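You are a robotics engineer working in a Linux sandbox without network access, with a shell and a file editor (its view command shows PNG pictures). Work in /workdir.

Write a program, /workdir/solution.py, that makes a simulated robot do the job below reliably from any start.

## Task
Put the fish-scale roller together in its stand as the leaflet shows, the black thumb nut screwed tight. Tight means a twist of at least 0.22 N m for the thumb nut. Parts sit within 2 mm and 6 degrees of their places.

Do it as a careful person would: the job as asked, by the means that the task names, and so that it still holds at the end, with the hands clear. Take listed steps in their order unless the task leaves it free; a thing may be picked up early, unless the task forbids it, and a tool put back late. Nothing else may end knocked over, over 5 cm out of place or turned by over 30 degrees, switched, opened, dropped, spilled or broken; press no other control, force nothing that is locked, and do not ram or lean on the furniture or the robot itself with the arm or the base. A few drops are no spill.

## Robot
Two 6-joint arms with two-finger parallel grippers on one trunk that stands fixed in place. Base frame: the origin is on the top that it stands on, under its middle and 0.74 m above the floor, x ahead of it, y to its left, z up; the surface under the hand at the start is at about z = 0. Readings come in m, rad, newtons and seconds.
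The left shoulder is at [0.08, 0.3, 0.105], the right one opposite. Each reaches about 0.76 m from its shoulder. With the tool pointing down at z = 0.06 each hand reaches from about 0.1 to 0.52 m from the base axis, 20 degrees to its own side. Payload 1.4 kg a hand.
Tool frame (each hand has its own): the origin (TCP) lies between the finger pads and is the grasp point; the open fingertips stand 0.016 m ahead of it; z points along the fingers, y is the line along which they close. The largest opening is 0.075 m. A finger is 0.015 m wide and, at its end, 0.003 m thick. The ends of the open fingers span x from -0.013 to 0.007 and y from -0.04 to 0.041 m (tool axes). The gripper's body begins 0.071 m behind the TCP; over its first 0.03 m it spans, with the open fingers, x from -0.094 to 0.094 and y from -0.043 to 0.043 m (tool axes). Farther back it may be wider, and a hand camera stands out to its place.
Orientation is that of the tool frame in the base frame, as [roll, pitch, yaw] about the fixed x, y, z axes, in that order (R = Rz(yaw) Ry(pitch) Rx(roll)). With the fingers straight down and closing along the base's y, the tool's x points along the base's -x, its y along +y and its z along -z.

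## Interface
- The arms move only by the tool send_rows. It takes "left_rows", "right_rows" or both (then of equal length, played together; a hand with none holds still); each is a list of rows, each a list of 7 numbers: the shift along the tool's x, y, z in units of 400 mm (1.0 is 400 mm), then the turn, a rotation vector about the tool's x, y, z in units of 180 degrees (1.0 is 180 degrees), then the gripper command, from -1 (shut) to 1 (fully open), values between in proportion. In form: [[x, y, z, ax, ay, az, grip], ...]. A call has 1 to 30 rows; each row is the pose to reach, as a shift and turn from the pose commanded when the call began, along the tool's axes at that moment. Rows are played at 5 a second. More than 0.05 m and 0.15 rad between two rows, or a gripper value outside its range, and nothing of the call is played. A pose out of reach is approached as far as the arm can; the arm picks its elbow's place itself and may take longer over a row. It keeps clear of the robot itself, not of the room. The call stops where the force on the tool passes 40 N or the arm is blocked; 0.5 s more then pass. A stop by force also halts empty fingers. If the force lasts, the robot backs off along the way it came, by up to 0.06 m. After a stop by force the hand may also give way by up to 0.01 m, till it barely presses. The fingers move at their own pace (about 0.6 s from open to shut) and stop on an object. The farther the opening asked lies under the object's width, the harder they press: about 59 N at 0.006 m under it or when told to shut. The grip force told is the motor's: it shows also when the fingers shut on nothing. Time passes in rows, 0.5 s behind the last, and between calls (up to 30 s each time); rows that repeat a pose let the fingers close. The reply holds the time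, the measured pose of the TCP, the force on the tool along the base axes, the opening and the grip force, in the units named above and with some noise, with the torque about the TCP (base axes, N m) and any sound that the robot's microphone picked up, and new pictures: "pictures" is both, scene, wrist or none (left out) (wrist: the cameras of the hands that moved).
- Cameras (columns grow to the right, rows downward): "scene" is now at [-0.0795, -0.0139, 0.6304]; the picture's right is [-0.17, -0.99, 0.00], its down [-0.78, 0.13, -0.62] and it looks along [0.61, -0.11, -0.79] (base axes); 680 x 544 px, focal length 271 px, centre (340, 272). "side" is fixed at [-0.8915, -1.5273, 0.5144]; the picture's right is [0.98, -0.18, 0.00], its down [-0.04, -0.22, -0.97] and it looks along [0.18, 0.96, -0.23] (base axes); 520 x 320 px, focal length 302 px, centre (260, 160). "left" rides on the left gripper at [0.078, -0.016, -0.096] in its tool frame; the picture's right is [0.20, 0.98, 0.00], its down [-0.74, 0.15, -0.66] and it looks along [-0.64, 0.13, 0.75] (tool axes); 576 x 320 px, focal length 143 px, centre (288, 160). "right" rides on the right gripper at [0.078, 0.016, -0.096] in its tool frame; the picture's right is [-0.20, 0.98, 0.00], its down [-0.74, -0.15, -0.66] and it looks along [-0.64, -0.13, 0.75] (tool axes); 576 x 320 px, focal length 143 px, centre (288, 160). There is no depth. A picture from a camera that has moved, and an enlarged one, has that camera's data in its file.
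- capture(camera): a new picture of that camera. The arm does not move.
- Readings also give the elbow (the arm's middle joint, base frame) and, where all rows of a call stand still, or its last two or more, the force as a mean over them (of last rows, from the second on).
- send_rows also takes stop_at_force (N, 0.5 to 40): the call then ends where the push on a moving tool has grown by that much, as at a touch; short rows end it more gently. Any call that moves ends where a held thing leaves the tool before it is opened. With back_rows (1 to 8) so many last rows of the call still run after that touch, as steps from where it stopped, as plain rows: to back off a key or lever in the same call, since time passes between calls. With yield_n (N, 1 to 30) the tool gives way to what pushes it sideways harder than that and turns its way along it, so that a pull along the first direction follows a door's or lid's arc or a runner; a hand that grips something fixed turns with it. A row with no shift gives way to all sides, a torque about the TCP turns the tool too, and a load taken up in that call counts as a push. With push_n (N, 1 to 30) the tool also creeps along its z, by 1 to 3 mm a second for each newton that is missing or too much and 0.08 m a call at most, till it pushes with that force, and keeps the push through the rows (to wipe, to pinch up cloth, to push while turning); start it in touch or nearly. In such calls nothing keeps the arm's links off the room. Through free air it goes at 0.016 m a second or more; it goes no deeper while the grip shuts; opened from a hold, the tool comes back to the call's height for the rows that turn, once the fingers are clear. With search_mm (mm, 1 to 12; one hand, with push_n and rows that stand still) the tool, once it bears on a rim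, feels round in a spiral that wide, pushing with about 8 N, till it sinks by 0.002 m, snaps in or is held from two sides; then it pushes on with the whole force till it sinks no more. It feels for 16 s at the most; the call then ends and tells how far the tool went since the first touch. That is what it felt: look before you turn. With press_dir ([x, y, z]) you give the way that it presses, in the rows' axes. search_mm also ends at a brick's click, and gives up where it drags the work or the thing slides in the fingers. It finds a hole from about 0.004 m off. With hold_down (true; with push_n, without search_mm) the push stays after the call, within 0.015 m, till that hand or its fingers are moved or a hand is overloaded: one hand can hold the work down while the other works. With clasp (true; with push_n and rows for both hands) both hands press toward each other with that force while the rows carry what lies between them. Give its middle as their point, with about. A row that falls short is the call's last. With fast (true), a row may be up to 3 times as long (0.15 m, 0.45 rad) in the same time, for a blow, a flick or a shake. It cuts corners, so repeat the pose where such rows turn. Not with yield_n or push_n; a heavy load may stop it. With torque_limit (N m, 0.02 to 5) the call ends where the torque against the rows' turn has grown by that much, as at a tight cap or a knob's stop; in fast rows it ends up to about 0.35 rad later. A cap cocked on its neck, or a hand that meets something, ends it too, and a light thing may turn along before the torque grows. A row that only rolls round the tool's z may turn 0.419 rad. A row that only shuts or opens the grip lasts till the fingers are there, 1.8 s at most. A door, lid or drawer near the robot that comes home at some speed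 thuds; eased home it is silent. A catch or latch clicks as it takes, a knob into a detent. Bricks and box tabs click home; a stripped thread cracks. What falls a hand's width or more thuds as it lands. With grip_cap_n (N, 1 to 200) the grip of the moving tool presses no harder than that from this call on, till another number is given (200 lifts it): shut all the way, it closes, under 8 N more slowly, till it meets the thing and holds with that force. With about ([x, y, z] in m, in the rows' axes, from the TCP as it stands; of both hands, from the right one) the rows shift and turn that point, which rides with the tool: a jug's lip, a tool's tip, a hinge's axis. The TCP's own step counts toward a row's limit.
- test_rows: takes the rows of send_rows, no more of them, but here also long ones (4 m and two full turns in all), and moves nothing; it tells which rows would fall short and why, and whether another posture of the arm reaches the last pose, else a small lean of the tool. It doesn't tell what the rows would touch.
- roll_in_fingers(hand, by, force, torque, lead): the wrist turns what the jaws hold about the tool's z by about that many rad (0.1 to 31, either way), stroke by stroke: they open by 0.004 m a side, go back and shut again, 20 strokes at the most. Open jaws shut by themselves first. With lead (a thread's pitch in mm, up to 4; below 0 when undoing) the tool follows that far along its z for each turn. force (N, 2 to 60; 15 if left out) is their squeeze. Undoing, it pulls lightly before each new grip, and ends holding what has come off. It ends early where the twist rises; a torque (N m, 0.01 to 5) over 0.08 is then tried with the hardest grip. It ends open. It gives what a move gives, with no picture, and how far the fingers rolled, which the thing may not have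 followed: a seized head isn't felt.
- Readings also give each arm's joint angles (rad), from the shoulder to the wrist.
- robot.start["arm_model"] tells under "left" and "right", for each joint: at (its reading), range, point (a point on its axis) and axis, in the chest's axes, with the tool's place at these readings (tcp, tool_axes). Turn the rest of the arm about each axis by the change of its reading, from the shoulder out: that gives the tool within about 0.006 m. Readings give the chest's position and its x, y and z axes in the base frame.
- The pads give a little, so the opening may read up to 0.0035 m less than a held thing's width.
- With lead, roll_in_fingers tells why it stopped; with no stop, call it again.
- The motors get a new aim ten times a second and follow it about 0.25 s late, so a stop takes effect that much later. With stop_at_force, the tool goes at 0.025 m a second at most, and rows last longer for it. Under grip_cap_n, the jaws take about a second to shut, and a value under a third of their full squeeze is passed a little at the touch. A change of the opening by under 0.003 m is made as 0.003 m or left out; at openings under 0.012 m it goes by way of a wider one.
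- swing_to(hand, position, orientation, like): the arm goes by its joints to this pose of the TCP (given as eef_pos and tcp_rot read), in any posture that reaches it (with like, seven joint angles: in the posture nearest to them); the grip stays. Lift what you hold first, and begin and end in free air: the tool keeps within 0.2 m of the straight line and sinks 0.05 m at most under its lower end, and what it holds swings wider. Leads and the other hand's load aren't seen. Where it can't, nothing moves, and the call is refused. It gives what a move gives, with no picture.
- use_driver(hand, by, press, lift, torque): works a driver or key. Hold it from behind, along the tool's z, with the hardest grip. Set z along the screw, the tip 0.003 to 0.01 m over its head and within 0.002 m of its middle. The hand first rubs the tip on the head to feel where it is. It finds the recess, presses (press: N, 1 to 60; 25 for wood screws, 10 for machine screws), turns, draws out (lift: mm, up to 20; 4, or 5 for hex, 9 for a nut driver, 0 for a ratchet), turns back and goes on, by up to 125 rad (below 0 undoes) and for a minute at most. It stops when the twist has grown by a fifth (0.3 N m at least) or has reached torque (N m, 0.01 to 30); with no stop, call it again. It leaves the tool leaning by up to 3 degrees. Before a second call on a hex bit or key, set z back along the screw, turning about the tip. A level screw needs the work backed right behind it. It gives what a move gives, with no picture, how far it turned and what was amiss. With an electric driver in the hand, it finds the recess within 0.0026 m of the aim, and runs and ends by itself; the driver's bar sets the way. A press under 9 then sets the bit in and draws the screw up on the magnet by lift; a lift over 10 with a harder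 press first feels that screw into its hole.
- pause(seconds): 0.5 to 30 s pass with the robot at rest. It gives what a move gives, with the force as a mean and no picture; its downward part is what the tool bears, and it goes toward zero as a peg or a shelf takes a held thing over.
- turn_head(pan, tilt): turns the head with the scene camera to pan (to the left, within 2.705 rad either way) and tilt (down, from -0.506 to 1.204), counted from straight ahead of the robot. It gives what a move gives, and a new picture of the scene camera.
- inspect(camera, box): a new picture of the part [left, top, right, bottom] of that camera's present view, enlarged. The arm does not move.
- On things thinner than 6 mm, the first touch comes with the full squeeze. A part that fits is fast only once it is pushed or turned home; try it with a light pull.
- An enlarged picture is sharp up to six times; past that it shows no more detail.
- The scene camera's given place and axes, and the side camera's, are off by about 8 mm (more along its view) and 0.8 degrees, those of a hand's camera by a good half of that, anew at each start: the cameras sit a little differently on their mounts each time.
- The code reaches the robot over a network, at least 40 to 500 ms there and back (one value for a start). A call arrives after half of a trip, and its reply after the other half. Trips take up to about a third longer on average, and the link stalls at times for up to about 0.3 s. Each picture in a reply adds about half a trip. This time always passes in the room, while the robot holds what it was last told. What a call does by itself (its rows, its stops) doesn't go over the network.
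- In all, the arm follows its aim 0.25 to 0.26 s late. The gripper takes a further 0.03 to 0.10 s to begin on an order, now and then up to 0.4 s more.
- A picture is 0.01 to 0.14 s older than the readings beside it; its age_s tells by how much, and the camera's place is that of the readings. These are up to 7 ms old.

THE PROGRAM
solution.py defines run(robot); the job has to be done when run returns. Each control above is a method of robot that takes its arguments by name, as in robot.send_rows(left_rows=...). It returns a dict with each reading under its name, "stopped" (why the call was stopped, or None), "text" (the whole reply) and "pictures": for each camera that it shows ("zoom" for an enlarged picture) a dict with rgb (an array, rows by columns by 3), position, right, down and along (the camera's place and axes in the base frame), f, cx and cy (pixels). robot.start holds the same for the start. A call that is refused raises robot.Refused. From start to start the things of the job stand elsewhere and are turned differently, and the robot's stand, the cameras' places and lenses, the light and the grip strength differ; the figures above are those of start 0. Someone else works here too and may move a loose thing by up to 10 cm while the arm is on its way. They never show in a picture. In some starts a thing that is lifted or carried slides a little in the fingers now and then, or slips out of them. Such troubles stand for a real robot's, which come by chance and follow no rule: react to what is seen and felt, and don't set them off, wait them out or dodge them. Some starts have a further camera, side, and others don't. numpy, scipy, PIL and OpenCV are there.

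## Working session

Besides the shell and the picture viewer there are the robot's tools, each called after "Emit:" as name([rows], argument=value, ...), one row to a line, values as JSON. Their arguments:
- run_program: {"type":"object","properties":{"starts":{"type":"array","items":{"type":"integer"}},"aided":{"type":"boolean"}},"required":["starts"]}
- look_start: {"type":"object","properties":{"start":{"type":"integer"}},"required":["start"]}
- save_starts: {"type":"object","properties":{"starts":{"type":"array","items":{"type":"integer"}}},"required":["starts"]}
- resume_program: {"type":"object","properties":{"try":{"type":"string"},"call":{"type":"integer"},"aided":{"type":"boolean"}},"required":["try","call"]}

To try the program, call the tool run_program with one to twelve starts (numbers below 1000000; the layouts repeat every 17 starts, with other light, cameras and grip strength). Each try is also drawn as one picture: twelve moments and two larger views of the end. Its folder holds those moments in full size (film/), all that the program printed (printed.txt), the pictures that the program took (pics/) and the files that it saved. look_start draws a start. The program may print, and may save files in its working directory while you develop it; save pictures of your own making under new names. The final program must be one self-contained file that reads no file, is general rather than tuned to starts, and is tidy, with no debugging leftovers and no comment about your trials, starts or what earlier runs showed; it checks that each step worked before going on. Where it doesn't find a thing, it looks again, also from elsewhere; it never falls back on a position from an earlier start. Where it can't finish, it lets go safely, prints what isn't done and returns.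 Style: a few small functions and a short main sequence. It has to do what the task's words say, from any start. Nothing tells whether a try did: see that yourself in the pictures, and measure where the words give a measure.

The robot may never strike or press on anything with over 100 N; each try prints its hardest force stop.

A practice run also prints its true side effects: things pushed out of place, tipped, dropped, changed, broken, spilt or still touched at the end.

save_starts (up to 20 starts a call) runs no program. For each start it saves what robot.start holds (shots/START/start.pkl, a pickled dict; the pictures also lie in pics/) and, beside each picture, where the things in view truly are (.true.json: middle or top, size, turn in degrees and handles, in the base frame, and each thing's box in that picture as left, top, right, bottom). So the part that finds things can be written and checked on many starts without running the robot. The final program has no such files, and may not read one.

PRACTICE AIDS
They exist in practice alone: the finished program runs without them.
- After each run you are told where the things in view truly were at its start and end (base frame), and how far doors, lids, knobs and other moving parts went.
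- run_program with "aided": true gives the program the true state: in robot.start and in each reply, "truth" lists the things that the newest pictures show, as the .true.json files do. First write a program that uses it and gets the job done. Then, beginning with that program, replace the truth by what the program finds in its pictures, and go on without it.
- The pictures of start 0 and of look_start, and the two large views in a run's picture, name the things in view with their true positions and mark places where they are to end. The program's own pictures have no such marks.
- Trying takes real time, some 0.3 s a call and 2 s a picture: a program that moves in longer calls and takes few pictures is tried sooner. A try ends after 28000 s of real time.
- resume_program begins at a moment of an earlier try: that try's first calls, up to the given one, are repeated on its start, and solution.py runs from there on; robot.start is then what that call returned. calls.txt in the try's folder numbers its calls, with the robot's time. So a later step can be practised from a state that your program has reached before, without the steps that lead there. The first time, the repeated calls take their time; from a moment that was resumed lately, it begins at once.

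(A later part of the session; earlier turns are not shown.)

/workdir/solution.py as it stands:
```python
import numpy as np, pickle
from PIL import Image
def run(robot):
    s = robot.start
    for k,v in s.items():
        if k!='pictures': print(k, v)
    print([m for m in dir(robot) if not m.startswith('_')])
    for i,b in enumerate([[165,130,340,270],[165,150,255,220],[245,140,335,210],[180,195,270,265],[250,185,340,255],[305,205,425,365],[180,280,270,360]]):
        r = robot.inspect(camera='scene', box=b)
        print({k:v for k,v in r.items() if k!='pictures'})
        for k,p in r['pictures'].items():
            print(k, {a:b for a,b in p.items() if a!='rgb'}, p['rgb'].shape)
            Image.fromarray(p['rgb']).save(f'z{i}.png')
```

View /workdir/pics/all0.png

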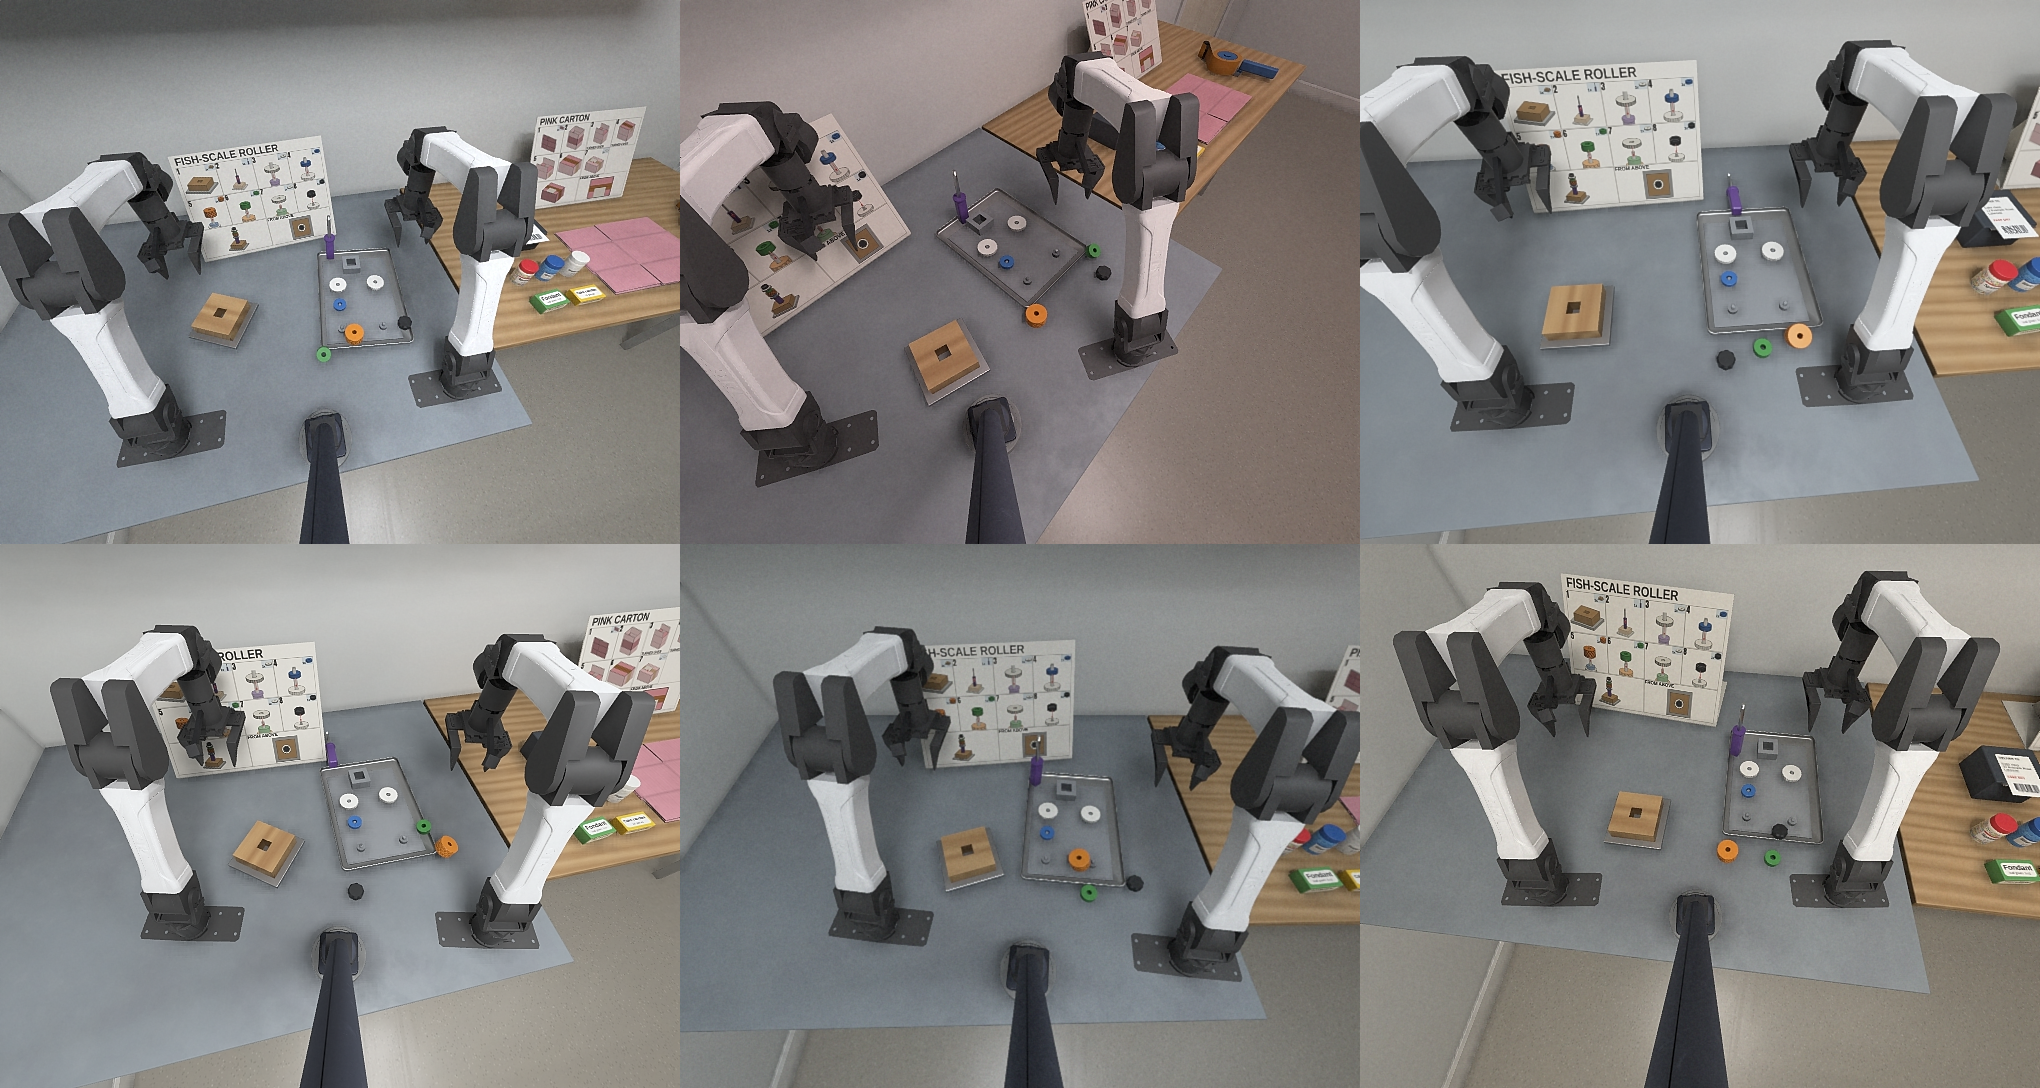

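View /workdir/pics/all1.png

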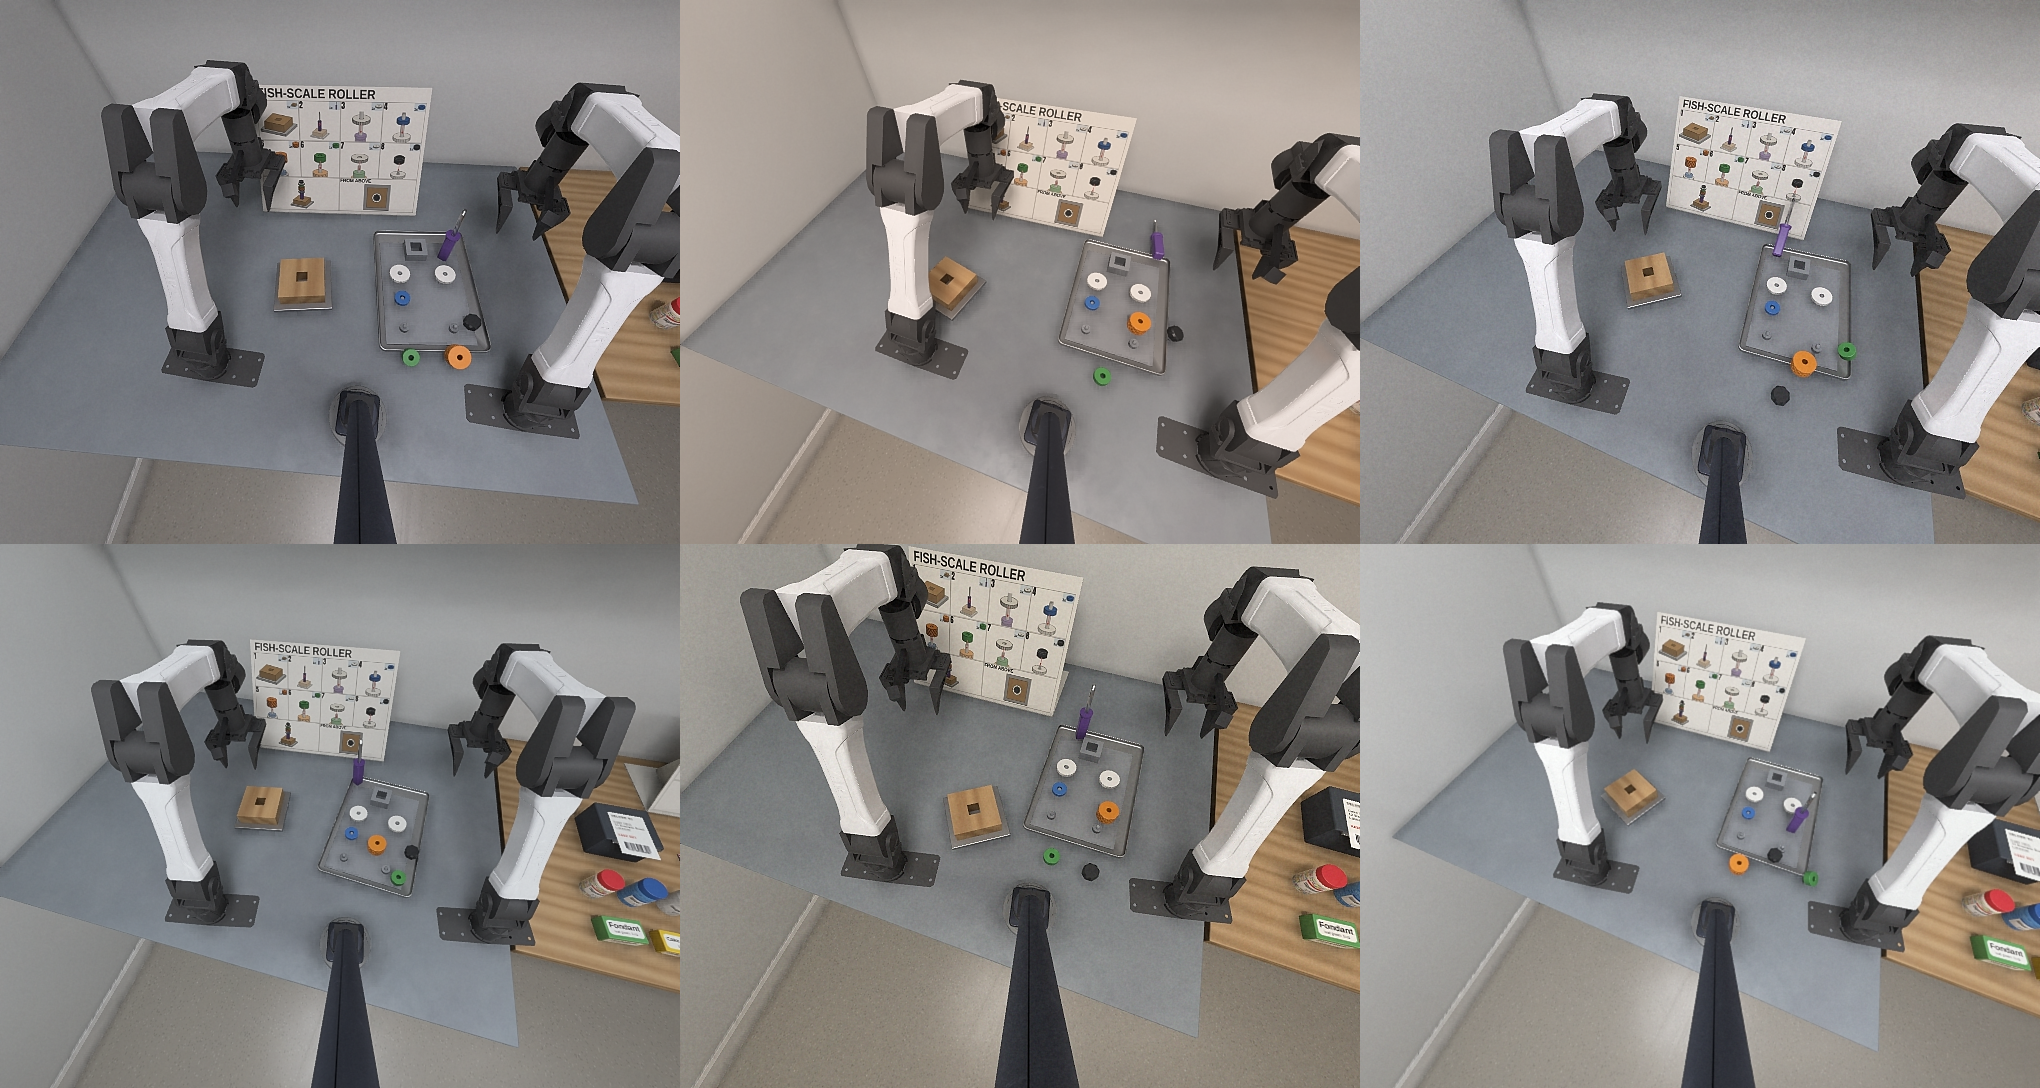

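View /workdir/pics/all2.png

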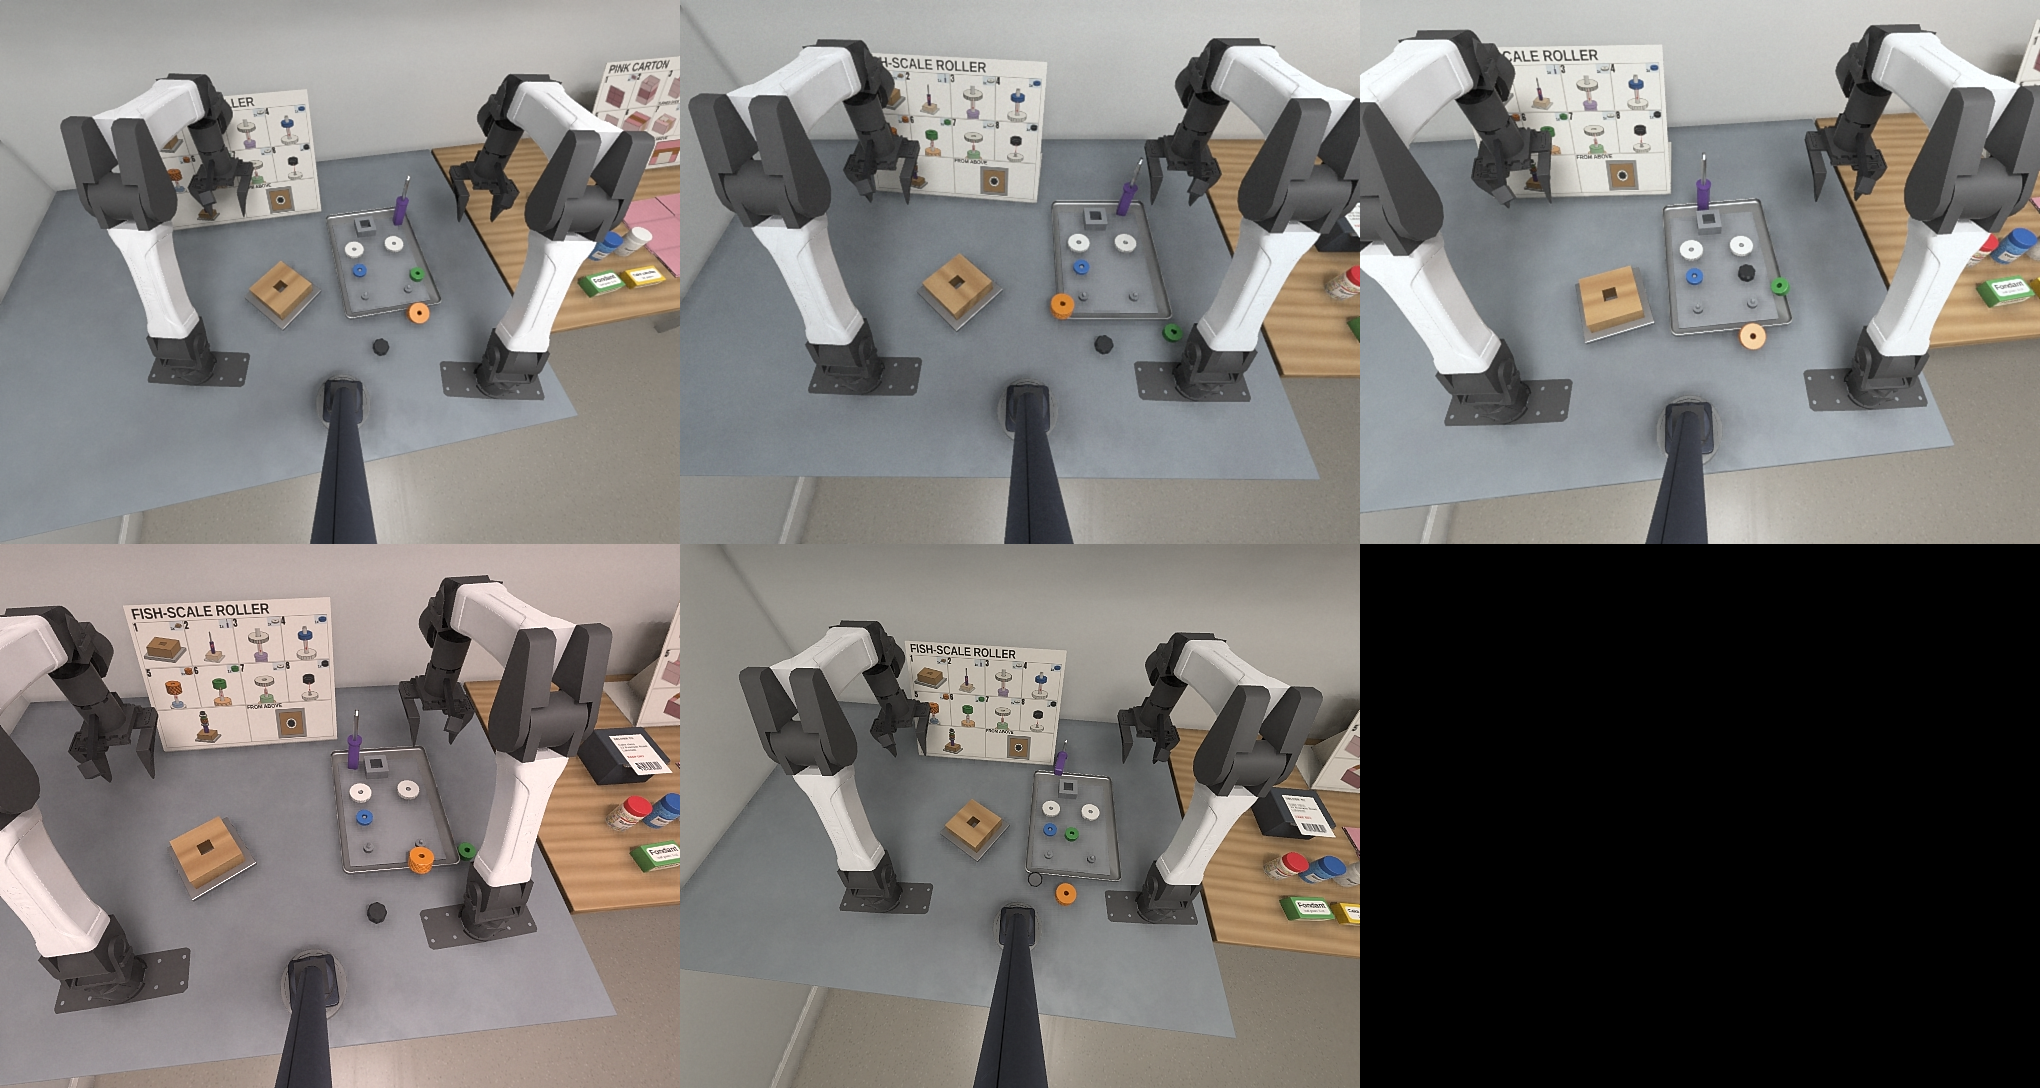

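```bash
mkdir -p /workdir/dev; cd /workdir/dev; cat > kin.py <<'EOF'
import numpy as np
from scipy.spatial.transform import Rotation as Rot
UP=np.array([0,0,1.0])
def unit(v):
    v=np.asarray(v,float); return v/np.linalg.norm(v,axis=-1,keepdims=True)
def turn(v):
    x,y,z=v; a=np.sqrt(x*x+y*y+z*z)
    if a<1e-12: return np.eye(3)
    K=np.array([[0,-z,y],[z,0,-x],[-y,x,0]])/a
    return np.eye(3)+np.sin(a)*K+(1-np.cos(a))*K@K
def rotvec(R): return Rot.from_matrix(R).as_rotvec()
def pose(R=np.eye(3),p=(0,0,0)):
    T=np.eye(4); T[:3,:3]=R; T[:3,3]=p; return T
def inv(T): return pose(T[:3,:3].T,-T[:3,:3].T@T[:3,3])
def apply(T,p): return np.asarray(p)@T[:3,:3].T+T[:3,3]
J=[0,1,3,4,5,6]
class Kin:
    def __init__(s,start,side):
        m=start['arm_model'][side]; c=np.array(start['chest position'])
        s.at=np.array(m['at'])[J]; s.lo,s.hi=np.array(m['range'])[J].T
        s.pt=np.array(m['point'])[J]+c; s.ax=unit(np.array(m['axis'])[J])
        s.T0=pose(Rot.from_matrix(np.array(m['tool_axes']).T).as_matrix(),np.array(m['tcp'])+c)
    def fk(s,q,full=False):
        T=np.eye(4); P=[];A=[]
        for p,a,d in zip(s.pt,s.ax,q-s.at):
            P.append(apply(T,p));A.append(T[:3,:3]@a)
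            R=turn(a*d); T=T@pose(R,p-R@p)
        T=T@s.T0
        return (T,np.array(P),np.array(A)) if full else T
    def ik(s,T,q=None):
        if q is None:
            q=s.at.copy(); d=T[:3,3]-s.pt[0]; q[0]=np.arctan2(d[1],d[0])*s.ax[0][2]
        q=q.copy()
        for i in range(40):
            F,P,A=s.fk(q,True)
            e=np.r_[T[:3,3]-F[:3,3],0.2*rotvec(T[:3,:3]@F[:3,:3].T)]
            if np.linalg.norm(e)<1e-4: return q
            Jm=np.c_[np.cross(A,F[:3,3]-P),0.2*A].T
            dq=np.linalg.solve(Jm.T@Jm+1e-4*np.eye(6),Jm.T@e)
            q=q+dq*min(1,0.5/np.abs(dq).max())
        return None
DOWN=np.diag([-1.,1,-1])
def tool(az,lean,roll=0):
    return turn(UP*az)@turn([0,-lean,0])@DOWN@turn([0,0,roll])
EOF
cat > t1.py <<'EOF'
from kin import *
import pickle
s=pickle.load(open('../shots/0/start.pkl','rb'))
k=Kin(s,'left')
np.set_printoptions(precision=3,suppress=True,linewidth=150)
print(k.fk(k.at), Rot.from_euler('xyz',s['left_tcp_rot']).as_matrix())
for lean in [-45,-30,-15,0,3,6,10,20,30,45,60,90]:
    print('lean',lean)
    for z in [0.02,0.1,0.15,0.17,0.18,0.19,0.2,0.22,0.26]:
        ok=[]
        for d in np.arange(0.06,0.76,0.01):
            q=k.ik(pose(tool(0,np.radians(lean)),[0.06+d,0.3,z]))
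            if q is not None and (q>k.lo).all() and (q<k.hi).all(): ok.append(d)
        print('  z %.2f:'%z, ('%.2f-%.2f'%(ok[0],ok[-1]) if ok else '-'),end=';')
    print()
EOF
python3 t1.py
python3 - <<'EOF'
import pickle
for s in range(17):
    d=pickle.load(open(f'/workdir/shots/{s}/start.pkl','rb'))
    print(s,d['chest position'],d['chest axes'],d['arm_model']['left']['point'][0],d['arm_model']['right']['point'][0],d['left_tcp_rot'],d['right_tcp_rot'])
EOF
```

```text
[[-1.    -0.    -0.008  0.396]
 [-0.     1.    -0.009  0.295]
 [ 0.008 -0.009 -1.     0.12 ]
 [ 0.     0.     0.     1.   ]] [[-1.     0.001 -0.009]
 [ 0.001  1.    -0.009]
 [ 0.009 -0.009 -1.   ]]
lean -45
  z 0.02: 0.06-0.21;  z 0.10: -;  z 0.15: -;  z 0.17: -;  z 0.18: -;  z 0.19: -;  z 0.20: -;  z 0.22: -;  z 0.26: -;
lean -30
  z 0.02: 0.06-0.29;  z 0.10: 0.06-0.14;  z 0.15: -;  z 0.17: -;  z 0.18: -;  z 0.19: -;  z 0.20: -;  z 0.22: -;  z 0.26: -;
lean -15
  z 0.02: 0.06-0.38;  z 0.10: 0.06-0.29;  z 0.15: -;  z 0.17: -;  z 0.18: -;  z 0.19: -;  z 0.20: -;  z 0.22: -;  z 0.26: -;
lean 0
  z 0.02: 0.06-0.46;  z 0.10: 0.06-0.41;  z 0.15: 0.11-0.34;  z 0.17: 0.16-0.29;  z 0.18: 0.22-0.23;  z 0.19: -;  z 0.20: -;  z 0.22: -;  z 0.26: -;
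lean 3
  z 0.02: 0.06-0.47;  z 0.10: 0.06-0.43;  z 0.15: 0.10-0.37;  z 0.17: 0.13-0.33;  z 0.18: 0.16-0.30;  z 0.19: 0.21-0.25;  z 0.20: -;  z 0.22: -;  z 0.26: -;
lean 6
  z 0.02: 0.06-0.49;  z 0.10: 0.06-0.45;  z 0.15: 0.09-0.39;  z 0.17: 0.12-0.36;  z 0.18: 0.14-0.34;  z 0.19: 0.17-0.32;  z 0.20: 0.21-0.27;  z 0.22: -;  z 0.26: -;
lean 10
  z 0.02: 0.06-0.50;  z 0.10: 0.06-0.47;  z 0.15: 0.08-0.42;  z 0.17: 0.11-0.40;  z 0.18: 0.12-0.38;  z 0.19: 0.14-0.37;  z 0.20: 0.16-0.34;  z 0.22: -;  z 0.26: -;
lean 20
  z 0.02: 0.06-0.55;  z 0.10: 0.06-0.52;  z 0.15: 0.07-0.49;  z 0.17: 0.08-0.47;  z 0.18: 0.09-0.46;  z 0.19: 0.10-0.45;  z 0.20: 0.11-0.44;  z 0.22: 0.14-0.41;  z 0.26: 0.26-0.29;
lean 30
  z 0.02: 0.06-0.59;  z 0.10: 0.06-0.56;  z 0.15: 0.06-0.53;  z 0.17: 0.06-0.52;  z 0.18: 0.07-0.51;  z 0.19: 0.08-0.51;  z 0.20: 0.08-0.50;  z 0.22: 0.10-0.48;  z 0.26: 0.14-0.44;
lean 45
  z 0.02: 0.13-0.66;  z 0.10: 0.07-0.63;  z 0.15: 0.06-0.61;  z 0.17: 0.06-0.60;  z 0.18: 0.06-0.59;  z 0.19: 0.06-0.58;  z 0.20: 0.06-0.58;  z 0.22: 0.06-0.56;  z 0.26: 0.08-0.53;
lean 60
  z 0.02: 0.25-0.71;  z 0.10: 0.15-0.69;  z 0.15: 0.11-0.68;  z 0.17: 0.08-0.67;  z 0.18: 0.06-0.66;  z 0.19: 0.06-0.66;  z 0.20: 0.06-0.65;  z 0.22: 0.06-0.64;  z 0.26: 0.06-0.61;
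lean 90
  z 0.02: 0.50-0.75;  z 0.10: 0.34-0.75;  z 0.15: 0.24-0.75;  z 0.17: 0.23-0.75;  z 0.18: 0.23-0.75;  z 0.19: 0.22-0.75;  z 0.20: 0.22-0.75;  z 0.22: 0.20-0.75;  z 0.26: 0.17-0.73;
0 [0.0, 0.0002, 0.105] [[1.0, 0.0, 0.0], [0.0, 1.0, 0.0], [0.0, 0.0, 1.0]] [0.06, 0.3, -0.0409] [0.06, -0.3, -0.0409] [-3.133, -0.009, 3.141] [3.135, -0.021, -3.138]
1 [0.0003, 0.0, 0.105] [[1.0, 0.0, 0.0], [0.0, 1.0, 0.0], [0.0, 0.0, 1.0]] [0.06, 0.3, -0.0409] [0.06, -0.3, -0.0409] [-3.136, -0.01, 3.14] [3.131, -0.017, -3.14]
2 [0.0001, -0.0001, 0.1052] [[1.0, 0.0, 0.0], [0.0, 1.0, 0.0], [0.0, 0.0, 1.0]] [0.06, 0.3, -0.0409] [0.06, -0.3, -0.0409] [-3.135, 0.009, 3.141] [3.135, -0.021, 3.14]
3 [-0.0, 0.0, 0.1052] [[1.0, 0.0, 0.0], [0.0, 1.0, 0.0], [0.0, 0.0, 1.0]] [0.06, 0.3, -0.0409] [0.06, -0.3, -0.0409] [-3.133, -0.009, -3.14] [3.133, -0.016, 3.141]
4 [0.0002, -0.0, 0.1051] [[1.0, 0.0, 0.0], [0.0, 1.0, 0.0], [0.0, 0.0, 1.0]] [0.06, 0.3, -0.0409] [0.06, -0.3, -0.0409] [-3.134, -0.005, -3.14] [3.133, -0.019, 3.142]
5 [-0.0, 0.0, 0.1049] [[1.0, 0.0, 0.0], [0.0, 1.0, 0.0], [0.0, 0.0, 1.0]] [0.06, 0.3, -0.0409] [0.06, -0.3, -0.0409] [-3.135, -0.005, 3.141] [3.133, 0.007, 3.14]
6 [-0.0, 0.0001, 0.105] [[1.0, 0.0, 0.0], [0.0, 1.0, 0.0], [0.0, 0.0, 1.0]] [0.06, 0.3, -0.0409] [0.06, -0.3, -0.0409] [-3.133, -0.007, -3.141] [3.133, -0.018, -3.129]
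7 [0.0, -0.0001, 0.1049] [[1.0, 0.0, 0.0], [0.0, 1.0, 0.0], [0.0, 0.0, 1.0]] [0.06, 0.3, -0.0409] [0.06, -0.3, -0.0409] [-3.135, -0.004, 3.142] [3.134, -0.018, 3.14]
8 [-0.0, 0.0001, 0.105] [[1.0, 0.0, 0.0], [0.0, 1.0, 0.0], [0.0, 0.0, 1.0]] [0.06, 0.3, -0.0409] [0.06, -0.3, -0.0409] [-3.135, -0.007, -3.141] [3.133, -0.016, 3.142]
9 [-0.0002, 0.0, 0.1048] [[1.0, 0.0, 0.0], [0.0, 1.0, 0.0], [0.0, 0.0, 1.0]] [0.06, 0.3, -0.0409] [0.06, -0.3, -0.0409] [-3.135, -0.007, -3.141] [3.135, -0.014, 3.14]
10 [0.0, -0.0001, 0.105] [[1.0, 0.0, 0.0], [0.0, 1.0, 0.0], [0.0, 0.0, 1.0]] [0.06, 0.3, -0.0409] [0.06, -0.3, -0.0409] [-3.135, -0.011, -3.14] [3.138, -0.017, 3.138]
11 [0.0, -0.0001, 0.1048] [[1.0, 0.0, 0.0], [0.0, 1.0, 0.0], [0.0, 0.0, 1.0]] [0.06, 0.3, -0.0409] [0.06, -0.3, -0.0409] [-3.136, -0.005, -3.141] [3.135, -0.019, 3.14]
12 [-0.0001, 0.0, 0.105] [[1.0, 0.0, 0.0], [0.0, 1.0, 0.0], [0.0, 0.0, 1.0]] [0.06, 0.3, -0.0409] [0.06, -0.3, -0.0409] [-3.133, -0.005, 3.142] [3.135, -0.016, 3.138]
13 [-0.0001, 0.0001, 0.105] [[1.0, 0.0, 0.0], [0.0, 1.0, 0.0], [0.0, 0.0, 1.0]] [0.06, 0.3, -0.0409] [0.06, -0.3, -0.0409] [-3.136, -0.012, 3.141] [3.133, -0.017, -3.135]
14 [0.0001, -0.0, 0.105] [[1.0, 0.0, 0.0], [0.0, 1.0, 0.0], [0.0, 0.0, 1.0]] [0.06, 0.3, -0.0409] [0.06, -0.3, -0.0409] [-3.135, 0.005, 3.14] [3.134, -0.03, 3.141]
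15 [0.0, 0.0, 0.1051] [[1.0, 0.0, 0.0], [0.0, 1.0, 0.0], [0.0, 0.0, 1.0]] [0.06, 0.3, -0.0409] [0.06, -0.3, -0.0409] [-3.134, -0.015, -3.14] [3.131, -0.017, -3.127]
16 [-0.0003, -0.0, 0.105] [[1.0, 0.0, 0.0], [0.0, 1.0, 0.0], [0.0, 0.0, 1.0]] [0.06, 0.3, -0.0409] [0.06, -0.3, -0.0409] [-3.133, -0.009, 3.142] [3.134, -0.019, 3.138]
```

```bash
cd /workdir/dev; cat > base1.py <<'EOF'
import pickle, time
np.set_printoptions(precision=4,suppress=True,linewidth=170)
LOG=[]
class Arm(Kin):
    def __init__(s,robot,side):
        super().__init__(robot.start,side); s.robot=robot; s.side=side; s.grip=1.0
        s.read(robot.start); s.cmd=s.T.copy()
    def read(s,r):
        s.r=r; n=s.side
        s.T=pose(Rot.from_euler('xyz',r[n+'_tcp_rot']).as_matrix(),r[n+'_eef_pos'])
        s.q=np.array(r[n+'_joint angles'])[J]; s.F=np.array(r[n+'_contact_force']); s.M=np.array(r[n+'_ft_torque'])
        s.gap=r[n+'_finger_gap']; s.gf=r[n+'_grasp_force']
    def rows(s,poses,grips=None,**kw):
        I=inv(s.cmd); rows=[]
        for i,P in enumerate(poses):
            D=I@P; g=s.grip if grips is None else grips[i]
            rows.append([*(D[:3,3]/0.4),*(rotvec(D[:3,:3])/np.pi),g])
        r=s.robot.send_rows(**{s.side+'_rows':[[float(x) for x in row] for row in rows]},**kw)
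        s.cmd=poses[-1].copy(); s.grip=rows[-1][6]; s.read(r); return r
    def line(s,T,step=0.03,ang=0.12,hold=0,**kw):
        A=s.cmd; d=T[:3,3]-A[:3,3]; w=rotvec(T[:3,:3]@A[:3,:3].T)
        n=int(max(1,np.ceil(np.linalg.norm(d)/step),np.ceil(np.linalg.norm(w)/ang)))
        ps=[pose(turn(w*(i+1)/n)@A[:3,:3],A[:3,3]+d*(i+1)/n) for i in range(n)]+[T]*hold
        for i in range(0,len(ps),30): r=s.rows(ps[i:i+30],**kw)
        return r
    def swing(s,T):
        r=s.robot.swing_to(hand=s.side,position=[float(x) for x in T[:3,3]],orientation=[float(x) for x in Rot.from_matrix(T[:3,:3]).as_euler('xyz')])
        s.cmd=T.copy(); s.read(r); return r
    def err(s,T=None):
        T=s.cmd if T is None else T
        return 't %.1f dp %s dr %s F %s M %s gap %.4f gf %.1f %s'%(s.r['t'],np.round((s.T[:3,3]-T[:3,3])*1000,1),np.round(np.degrees(rotvec(s.T[:3,:3]@T[:3,:3].T)),2),s.F,s.M,s.gap,s.gf,s.r['stopped'])
def project(p,X):
    d=np.asarray(X)-p['position']; z=d@p['along']
    return np.stack([p['cx']+p['f']*(d@p['right'])/z,p['cy']+p['f']*(d@p['down'])/z],-1)
def truth(r,name): return [t for t in r['truth'] if t['name']==name]
EOF
cat > e1.py <<'EOF'
def run(robot):
    L=Arm(robot,'left')
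    st=np.array(truth(robot.start,'roller stand')[0]['centre']); st[2]=0.045
    az=np.arctan2(st[1]-0.3,st[0]-0.06)
    def snap(tag,size=150):
        r=robot.capture(camera='left'); p=r['pictures']['left']
        u,v=project(p,st)
        d=np.linalg.norm(st-p['position']); h=min(160,max(27,0.085*p['f']/d)); w=h*1.8
        u=np.clip(u,w,576-w); v=np.clip(v,h,320-h)
        z=robot.inspect(camera='left',box=[int(u-w),int(v-h),int(u+w),int(v+h)])['pictures']['zoom']
        LOG.append(dict(tag=tag,q=L.q,T=L.T,cmd=L.cmd,F=L.F,M=L.M,full=p,zoom=z))
    T=pose(tool(az,0.3),st+[0,0,0.1])
    r=L.swing(T); print(r['text']); print('swing',L.err())
    r=L.line(T,hold=3); print(r['text']); print('hold',L.err())
    snap('a')
    for ax in range(3):
        for k in [1,1,1,1,1,1,1,1,-1,-1,-1,-1,-1,-1,-1,-1,-1,-1]:
            N=L.cmd.copy(); N[ax,3]+=0.001*k
            L.line(N); print('step',ax,k,L.err(T), L.q)
    for lean,roll,dz,dx,dy in [(0,0,0.08,0,0),(0,0.8,0.08,0,0),(0,-0.8,0.08,0,0),(0.3,0,0.08,0,0),(0.6,0,0.1,0,0),(0.3,0,0.17,0,0),(0.3,0,0.17,0.06,0),(0.3,0,0.17,-0.04,0.05),(0.3,0,0.17,0,-0.05),(0.3,0,0.13,0,0),(0.3,0,0.13,0,0.01),(0.3,0,0.13,0,0),(0.3,0,0.13,0.01,0),(0.3,0,0.13,0,0),(0.3,0,0.12,0,0),(0.3,0,0.13,0,0),(-0.2,0,0.05,0,0),(0,1.5,0.08,0,0),(0,-1.5,0.08,0,0),(0.1,0,0.14,0,0)]:
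        T=pose(tool(az,lean,roll),st+[dx,dy,dz])
        L.line(T); print('move',lean,roll,dz,dx,dy,L.err()); snap('m')
    for g in [1,0.3,-0.1,-1]:
        L.grip=g; L.line(L.cmd,hold=4); print(L.err())
        z=robot.inspect(camera='left',box=[228,112,354,182])['pictures']['zoom']
        LOG.append(dict(tag='fing',q=L.q,T=L.T,gap=L.gap,zoom=z))
    pickle.dump(LOG,open('log.pkl','wb'))
EOF
cat kin.py base1.py e1.py > ../solution.py
```

```text
(no output)
```

Emit:
run_program(starts=[0], aided=true)

```text
start 0: the program ran to its end; ended at 92 s after 126 calls; force stops 0; side effects: none; picture: runs/003_start0/film.png
truly, at the start (base frame, m): roller stand middle [0.311, 0.22, 0.023], turned -114.0 degrees; roller handle middle [0.484, -0.083, 0.086], turned -97.0 degrees; stitch disc middle [0.35, -0.19, 0.022], turned -95.0 degrees; narrow spacer middle [0.295, -0.08, 0.023], turned -95.0 degrees; scale drum middle [0.207, -0.1, 0.021], turned 101.0 degrees; wide spacer middle [0.173, -0.02, 0.016], turned -167.0 degrees; stitch disc middle [0.36, -0.085, 0.022], turned -95.0 degrees; thumb nut middle [0.216, -0.232, 0.019], turned 117.0 degrees; roller pan middle [0.334, -0.143, 0.016], turned -95.0 degrees; leaflet middle [0.651, 0.102, 0.133], turned -83.0 degrees; sprinkles jar middle [0.301, -0.608, 0.035], turned -93.0 degrees; garnish pan middle [0.503, -0.132, -0.247], turned -88.0 degrees
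truly, at the end (base frame, m): roller stand middle [0.311, 0.22, 0.023], turned -114.0 degrees; roller handle middle [0.484, -0.083, 0.086], turned -97.0 degrees; stitch disc middle [0.35, -0.19, 0.022], turned -95.0 degrees; narrow spacer middle [0.295, -0.08, 0.023], turned -95.0 degrees; scale drum middle [0.207, -0.1, 0.021], turned 101.0 degrees; wide spacer middle [0.173, -0.02, 0.016], turned -167.0 degrees; stitch disc middle [0.36, -0.085, 0.022], turned -95.0 degrees; thumb nut middle [0.216, -0.232, 0.019], turned 117.0 degrees; roller pan middle [0.334, -0.143, 0.016], turned -95.0 degrees; sprinkles jar middle [0.301, -0.608, 0.035], turned -93.0 degrees; leaflet middle [0.651, 0.102, 0.133], turned -83.0 degrees; garnish pan middle [0.503, -0.132, -0.247], turned -88.0 degrees
] M [0.05 0.09 0.08] gap 0.0750 gf 0.0 None
move 0.3 0 0.17 0 0 t 57.6 dp [-1.   0.7  0.3] dr [-0.04 -0.41  0.2 ] F [-4.1  2.5 -4.5] M [-0.03 -0.09 -0.05] gap 0.0750 gf 0.0 None
move 0.3 0 0.17 0.06 0 t 58.9 dp [-1.3 -0.7  1.1] dr [ 0.26 -0.38 -0.  ] F [-6.8  0.2 -6.5] M [ 0.02 -0.08  0.05] gap 0.0750 gf 0.1 None
move 0.3 0 0.17 -0.04 0.05 t 60.5 dp [4.3 0.2 2.8] dr [ 0.27 -0.33 -0.  ] F [ 2.7 -2.7  3. ] M [ 0.01 -0.06  0.1 ] gap 0.0750 gf 0.0 None
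move 0.3 0 0.17 0 -0.05 t 62.1 dp [-2.9  0.7 -0.7] dr [-0.17  0.48 -0.33] F [-3.3  3.2 -6. ] M [-0.04  0.04 -0.12] gap 0.0750 gf 0.1 None
move 0.3 0 0.13 0 0 t 63.5 dp [ 1.8 -0.7  1.5] dr [0.45 0.4  0.03] F [ 3.6 -3.1  4.9] M [0.09 0.04 0.09] gap 0.0750 gf 0.1 None
move 0.3 0 0.13 0 0.01 t 64.6 dp [ 1.6 -0.8  0.3] dr [0.45 0.4  0.03] F [ 1.1 -1.7  1.2] M [0.02 0.01 0.07] gap 0.0750 gf 0.0 None
move 0.3 0 0.13 0 0 t 65.6 dp [0.  1.5 0.4] dr [ 0.21  0.36 -0.09] F [-0.3  1.4 -0.2] M [ 0.03  0.03 -0.07] gap 0.0750 gf 0.1 None
move 0.3 0 0.13 0.01 0 t 66.6 dp [-4.6  0.3 -1.6] dr [ 0.19  0.66 -0.01] F [-4.2  1.  -2.6] M [0.05 0.01 0.05] gap 0.0750 gf 0.0 None
move 0.3 0 0.13 0 0 t 67.6 dp [ 2.9 -0.4  1.2] dr [ 0.05  0.04 -0.22] F [ 5.2 -0.6  2.7] M [-0.01  0.01 -0.04] gap 0.0750 gf 0.0 None
move 0.3 0 0.12 0 0 t 68.7 dp [0.  0.5 1.3] dr [ 0.22  0.59 -0.22] F [ 3.5 -0.5  3. ] M [ 0.03  0.04 -0.08] gap 0.0750 gf 0.1 None
move 0.3 0 0.13 0 0 t 69.7 dp [-1.4  0.8 -4.2] dr [ 0.21  0.77 -0.24] F [ 1.1  1.4 -2.3] M [-0.05 -0.04 -0.07] gap 0.0750 gf 0.0 None
move -0.2 0 0.05 0 0 t 71.6 dp [-0.4  0.2  1.5] dr [-0.42 -0.47 -0.07] F [-6.4  2.1 -1.3] M [-0.1  -0.05  0.02] gap 0.0750 gf 0.0 None
move 0 1.5 0.08 0 0 t 75.1 dp [1.4 0.2 0.3] dr [0.58 0.19 0.74] F [ 4.  -1.7  2. ] M [0.02 0.05 0.02] gap 0.0750 gf 0.1 None
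move 0 -1.5 0.08 0 0 t 81.0 dp [ 1.  -1.  -0.2] dr [ 0.24  0.13 -0.79] F [ 1.  -1.6  0.2] M [-0.06  0.01 -0.09] gap 0.0750 gf 0.0 None
move 0.1 0 0.14 0 0 t 84.5 dp [-0.5  2.1 -0.5] dr [ 0.2  -0.06  0.59] F [-0.9  1.4 -1.1] M [-0.01  0.03  0.02] gap 0.0750 gf 0.2 None
t 86.3 dp [-0.6  1.9 -0.5] dr [ 0.2  -0.06  0.48] F [-1.9  1.  -2.1] M [ 0.   -0.05  0.05] gap 0.0750 gf 0.0 None
t 88.2 dp [-0.6  1.9 -0.5] dr [ 0.2  -0.06  0.48] F [-2.2  1.7 -3.1] M [-0.02 -0.03  0.03] gap 0.0490 gf 0.1 None
t 90.1 dp [-0.6  1.9 -0.5] dr [ 0.2  -0.06  0.48] F [-3.1  1.6 -2. ] M [-0.01 -0.04  0.03] gap 0.0340 gf 0.2 None
t 92.0 dp [-0.6  1.9 -0.5] dr [ 0.2  -0.06  0.48] F [-2.5  1.7 -1.5] M [ 0.   -0.02  0.04] gap 0.0000 gf 45.4 None
```

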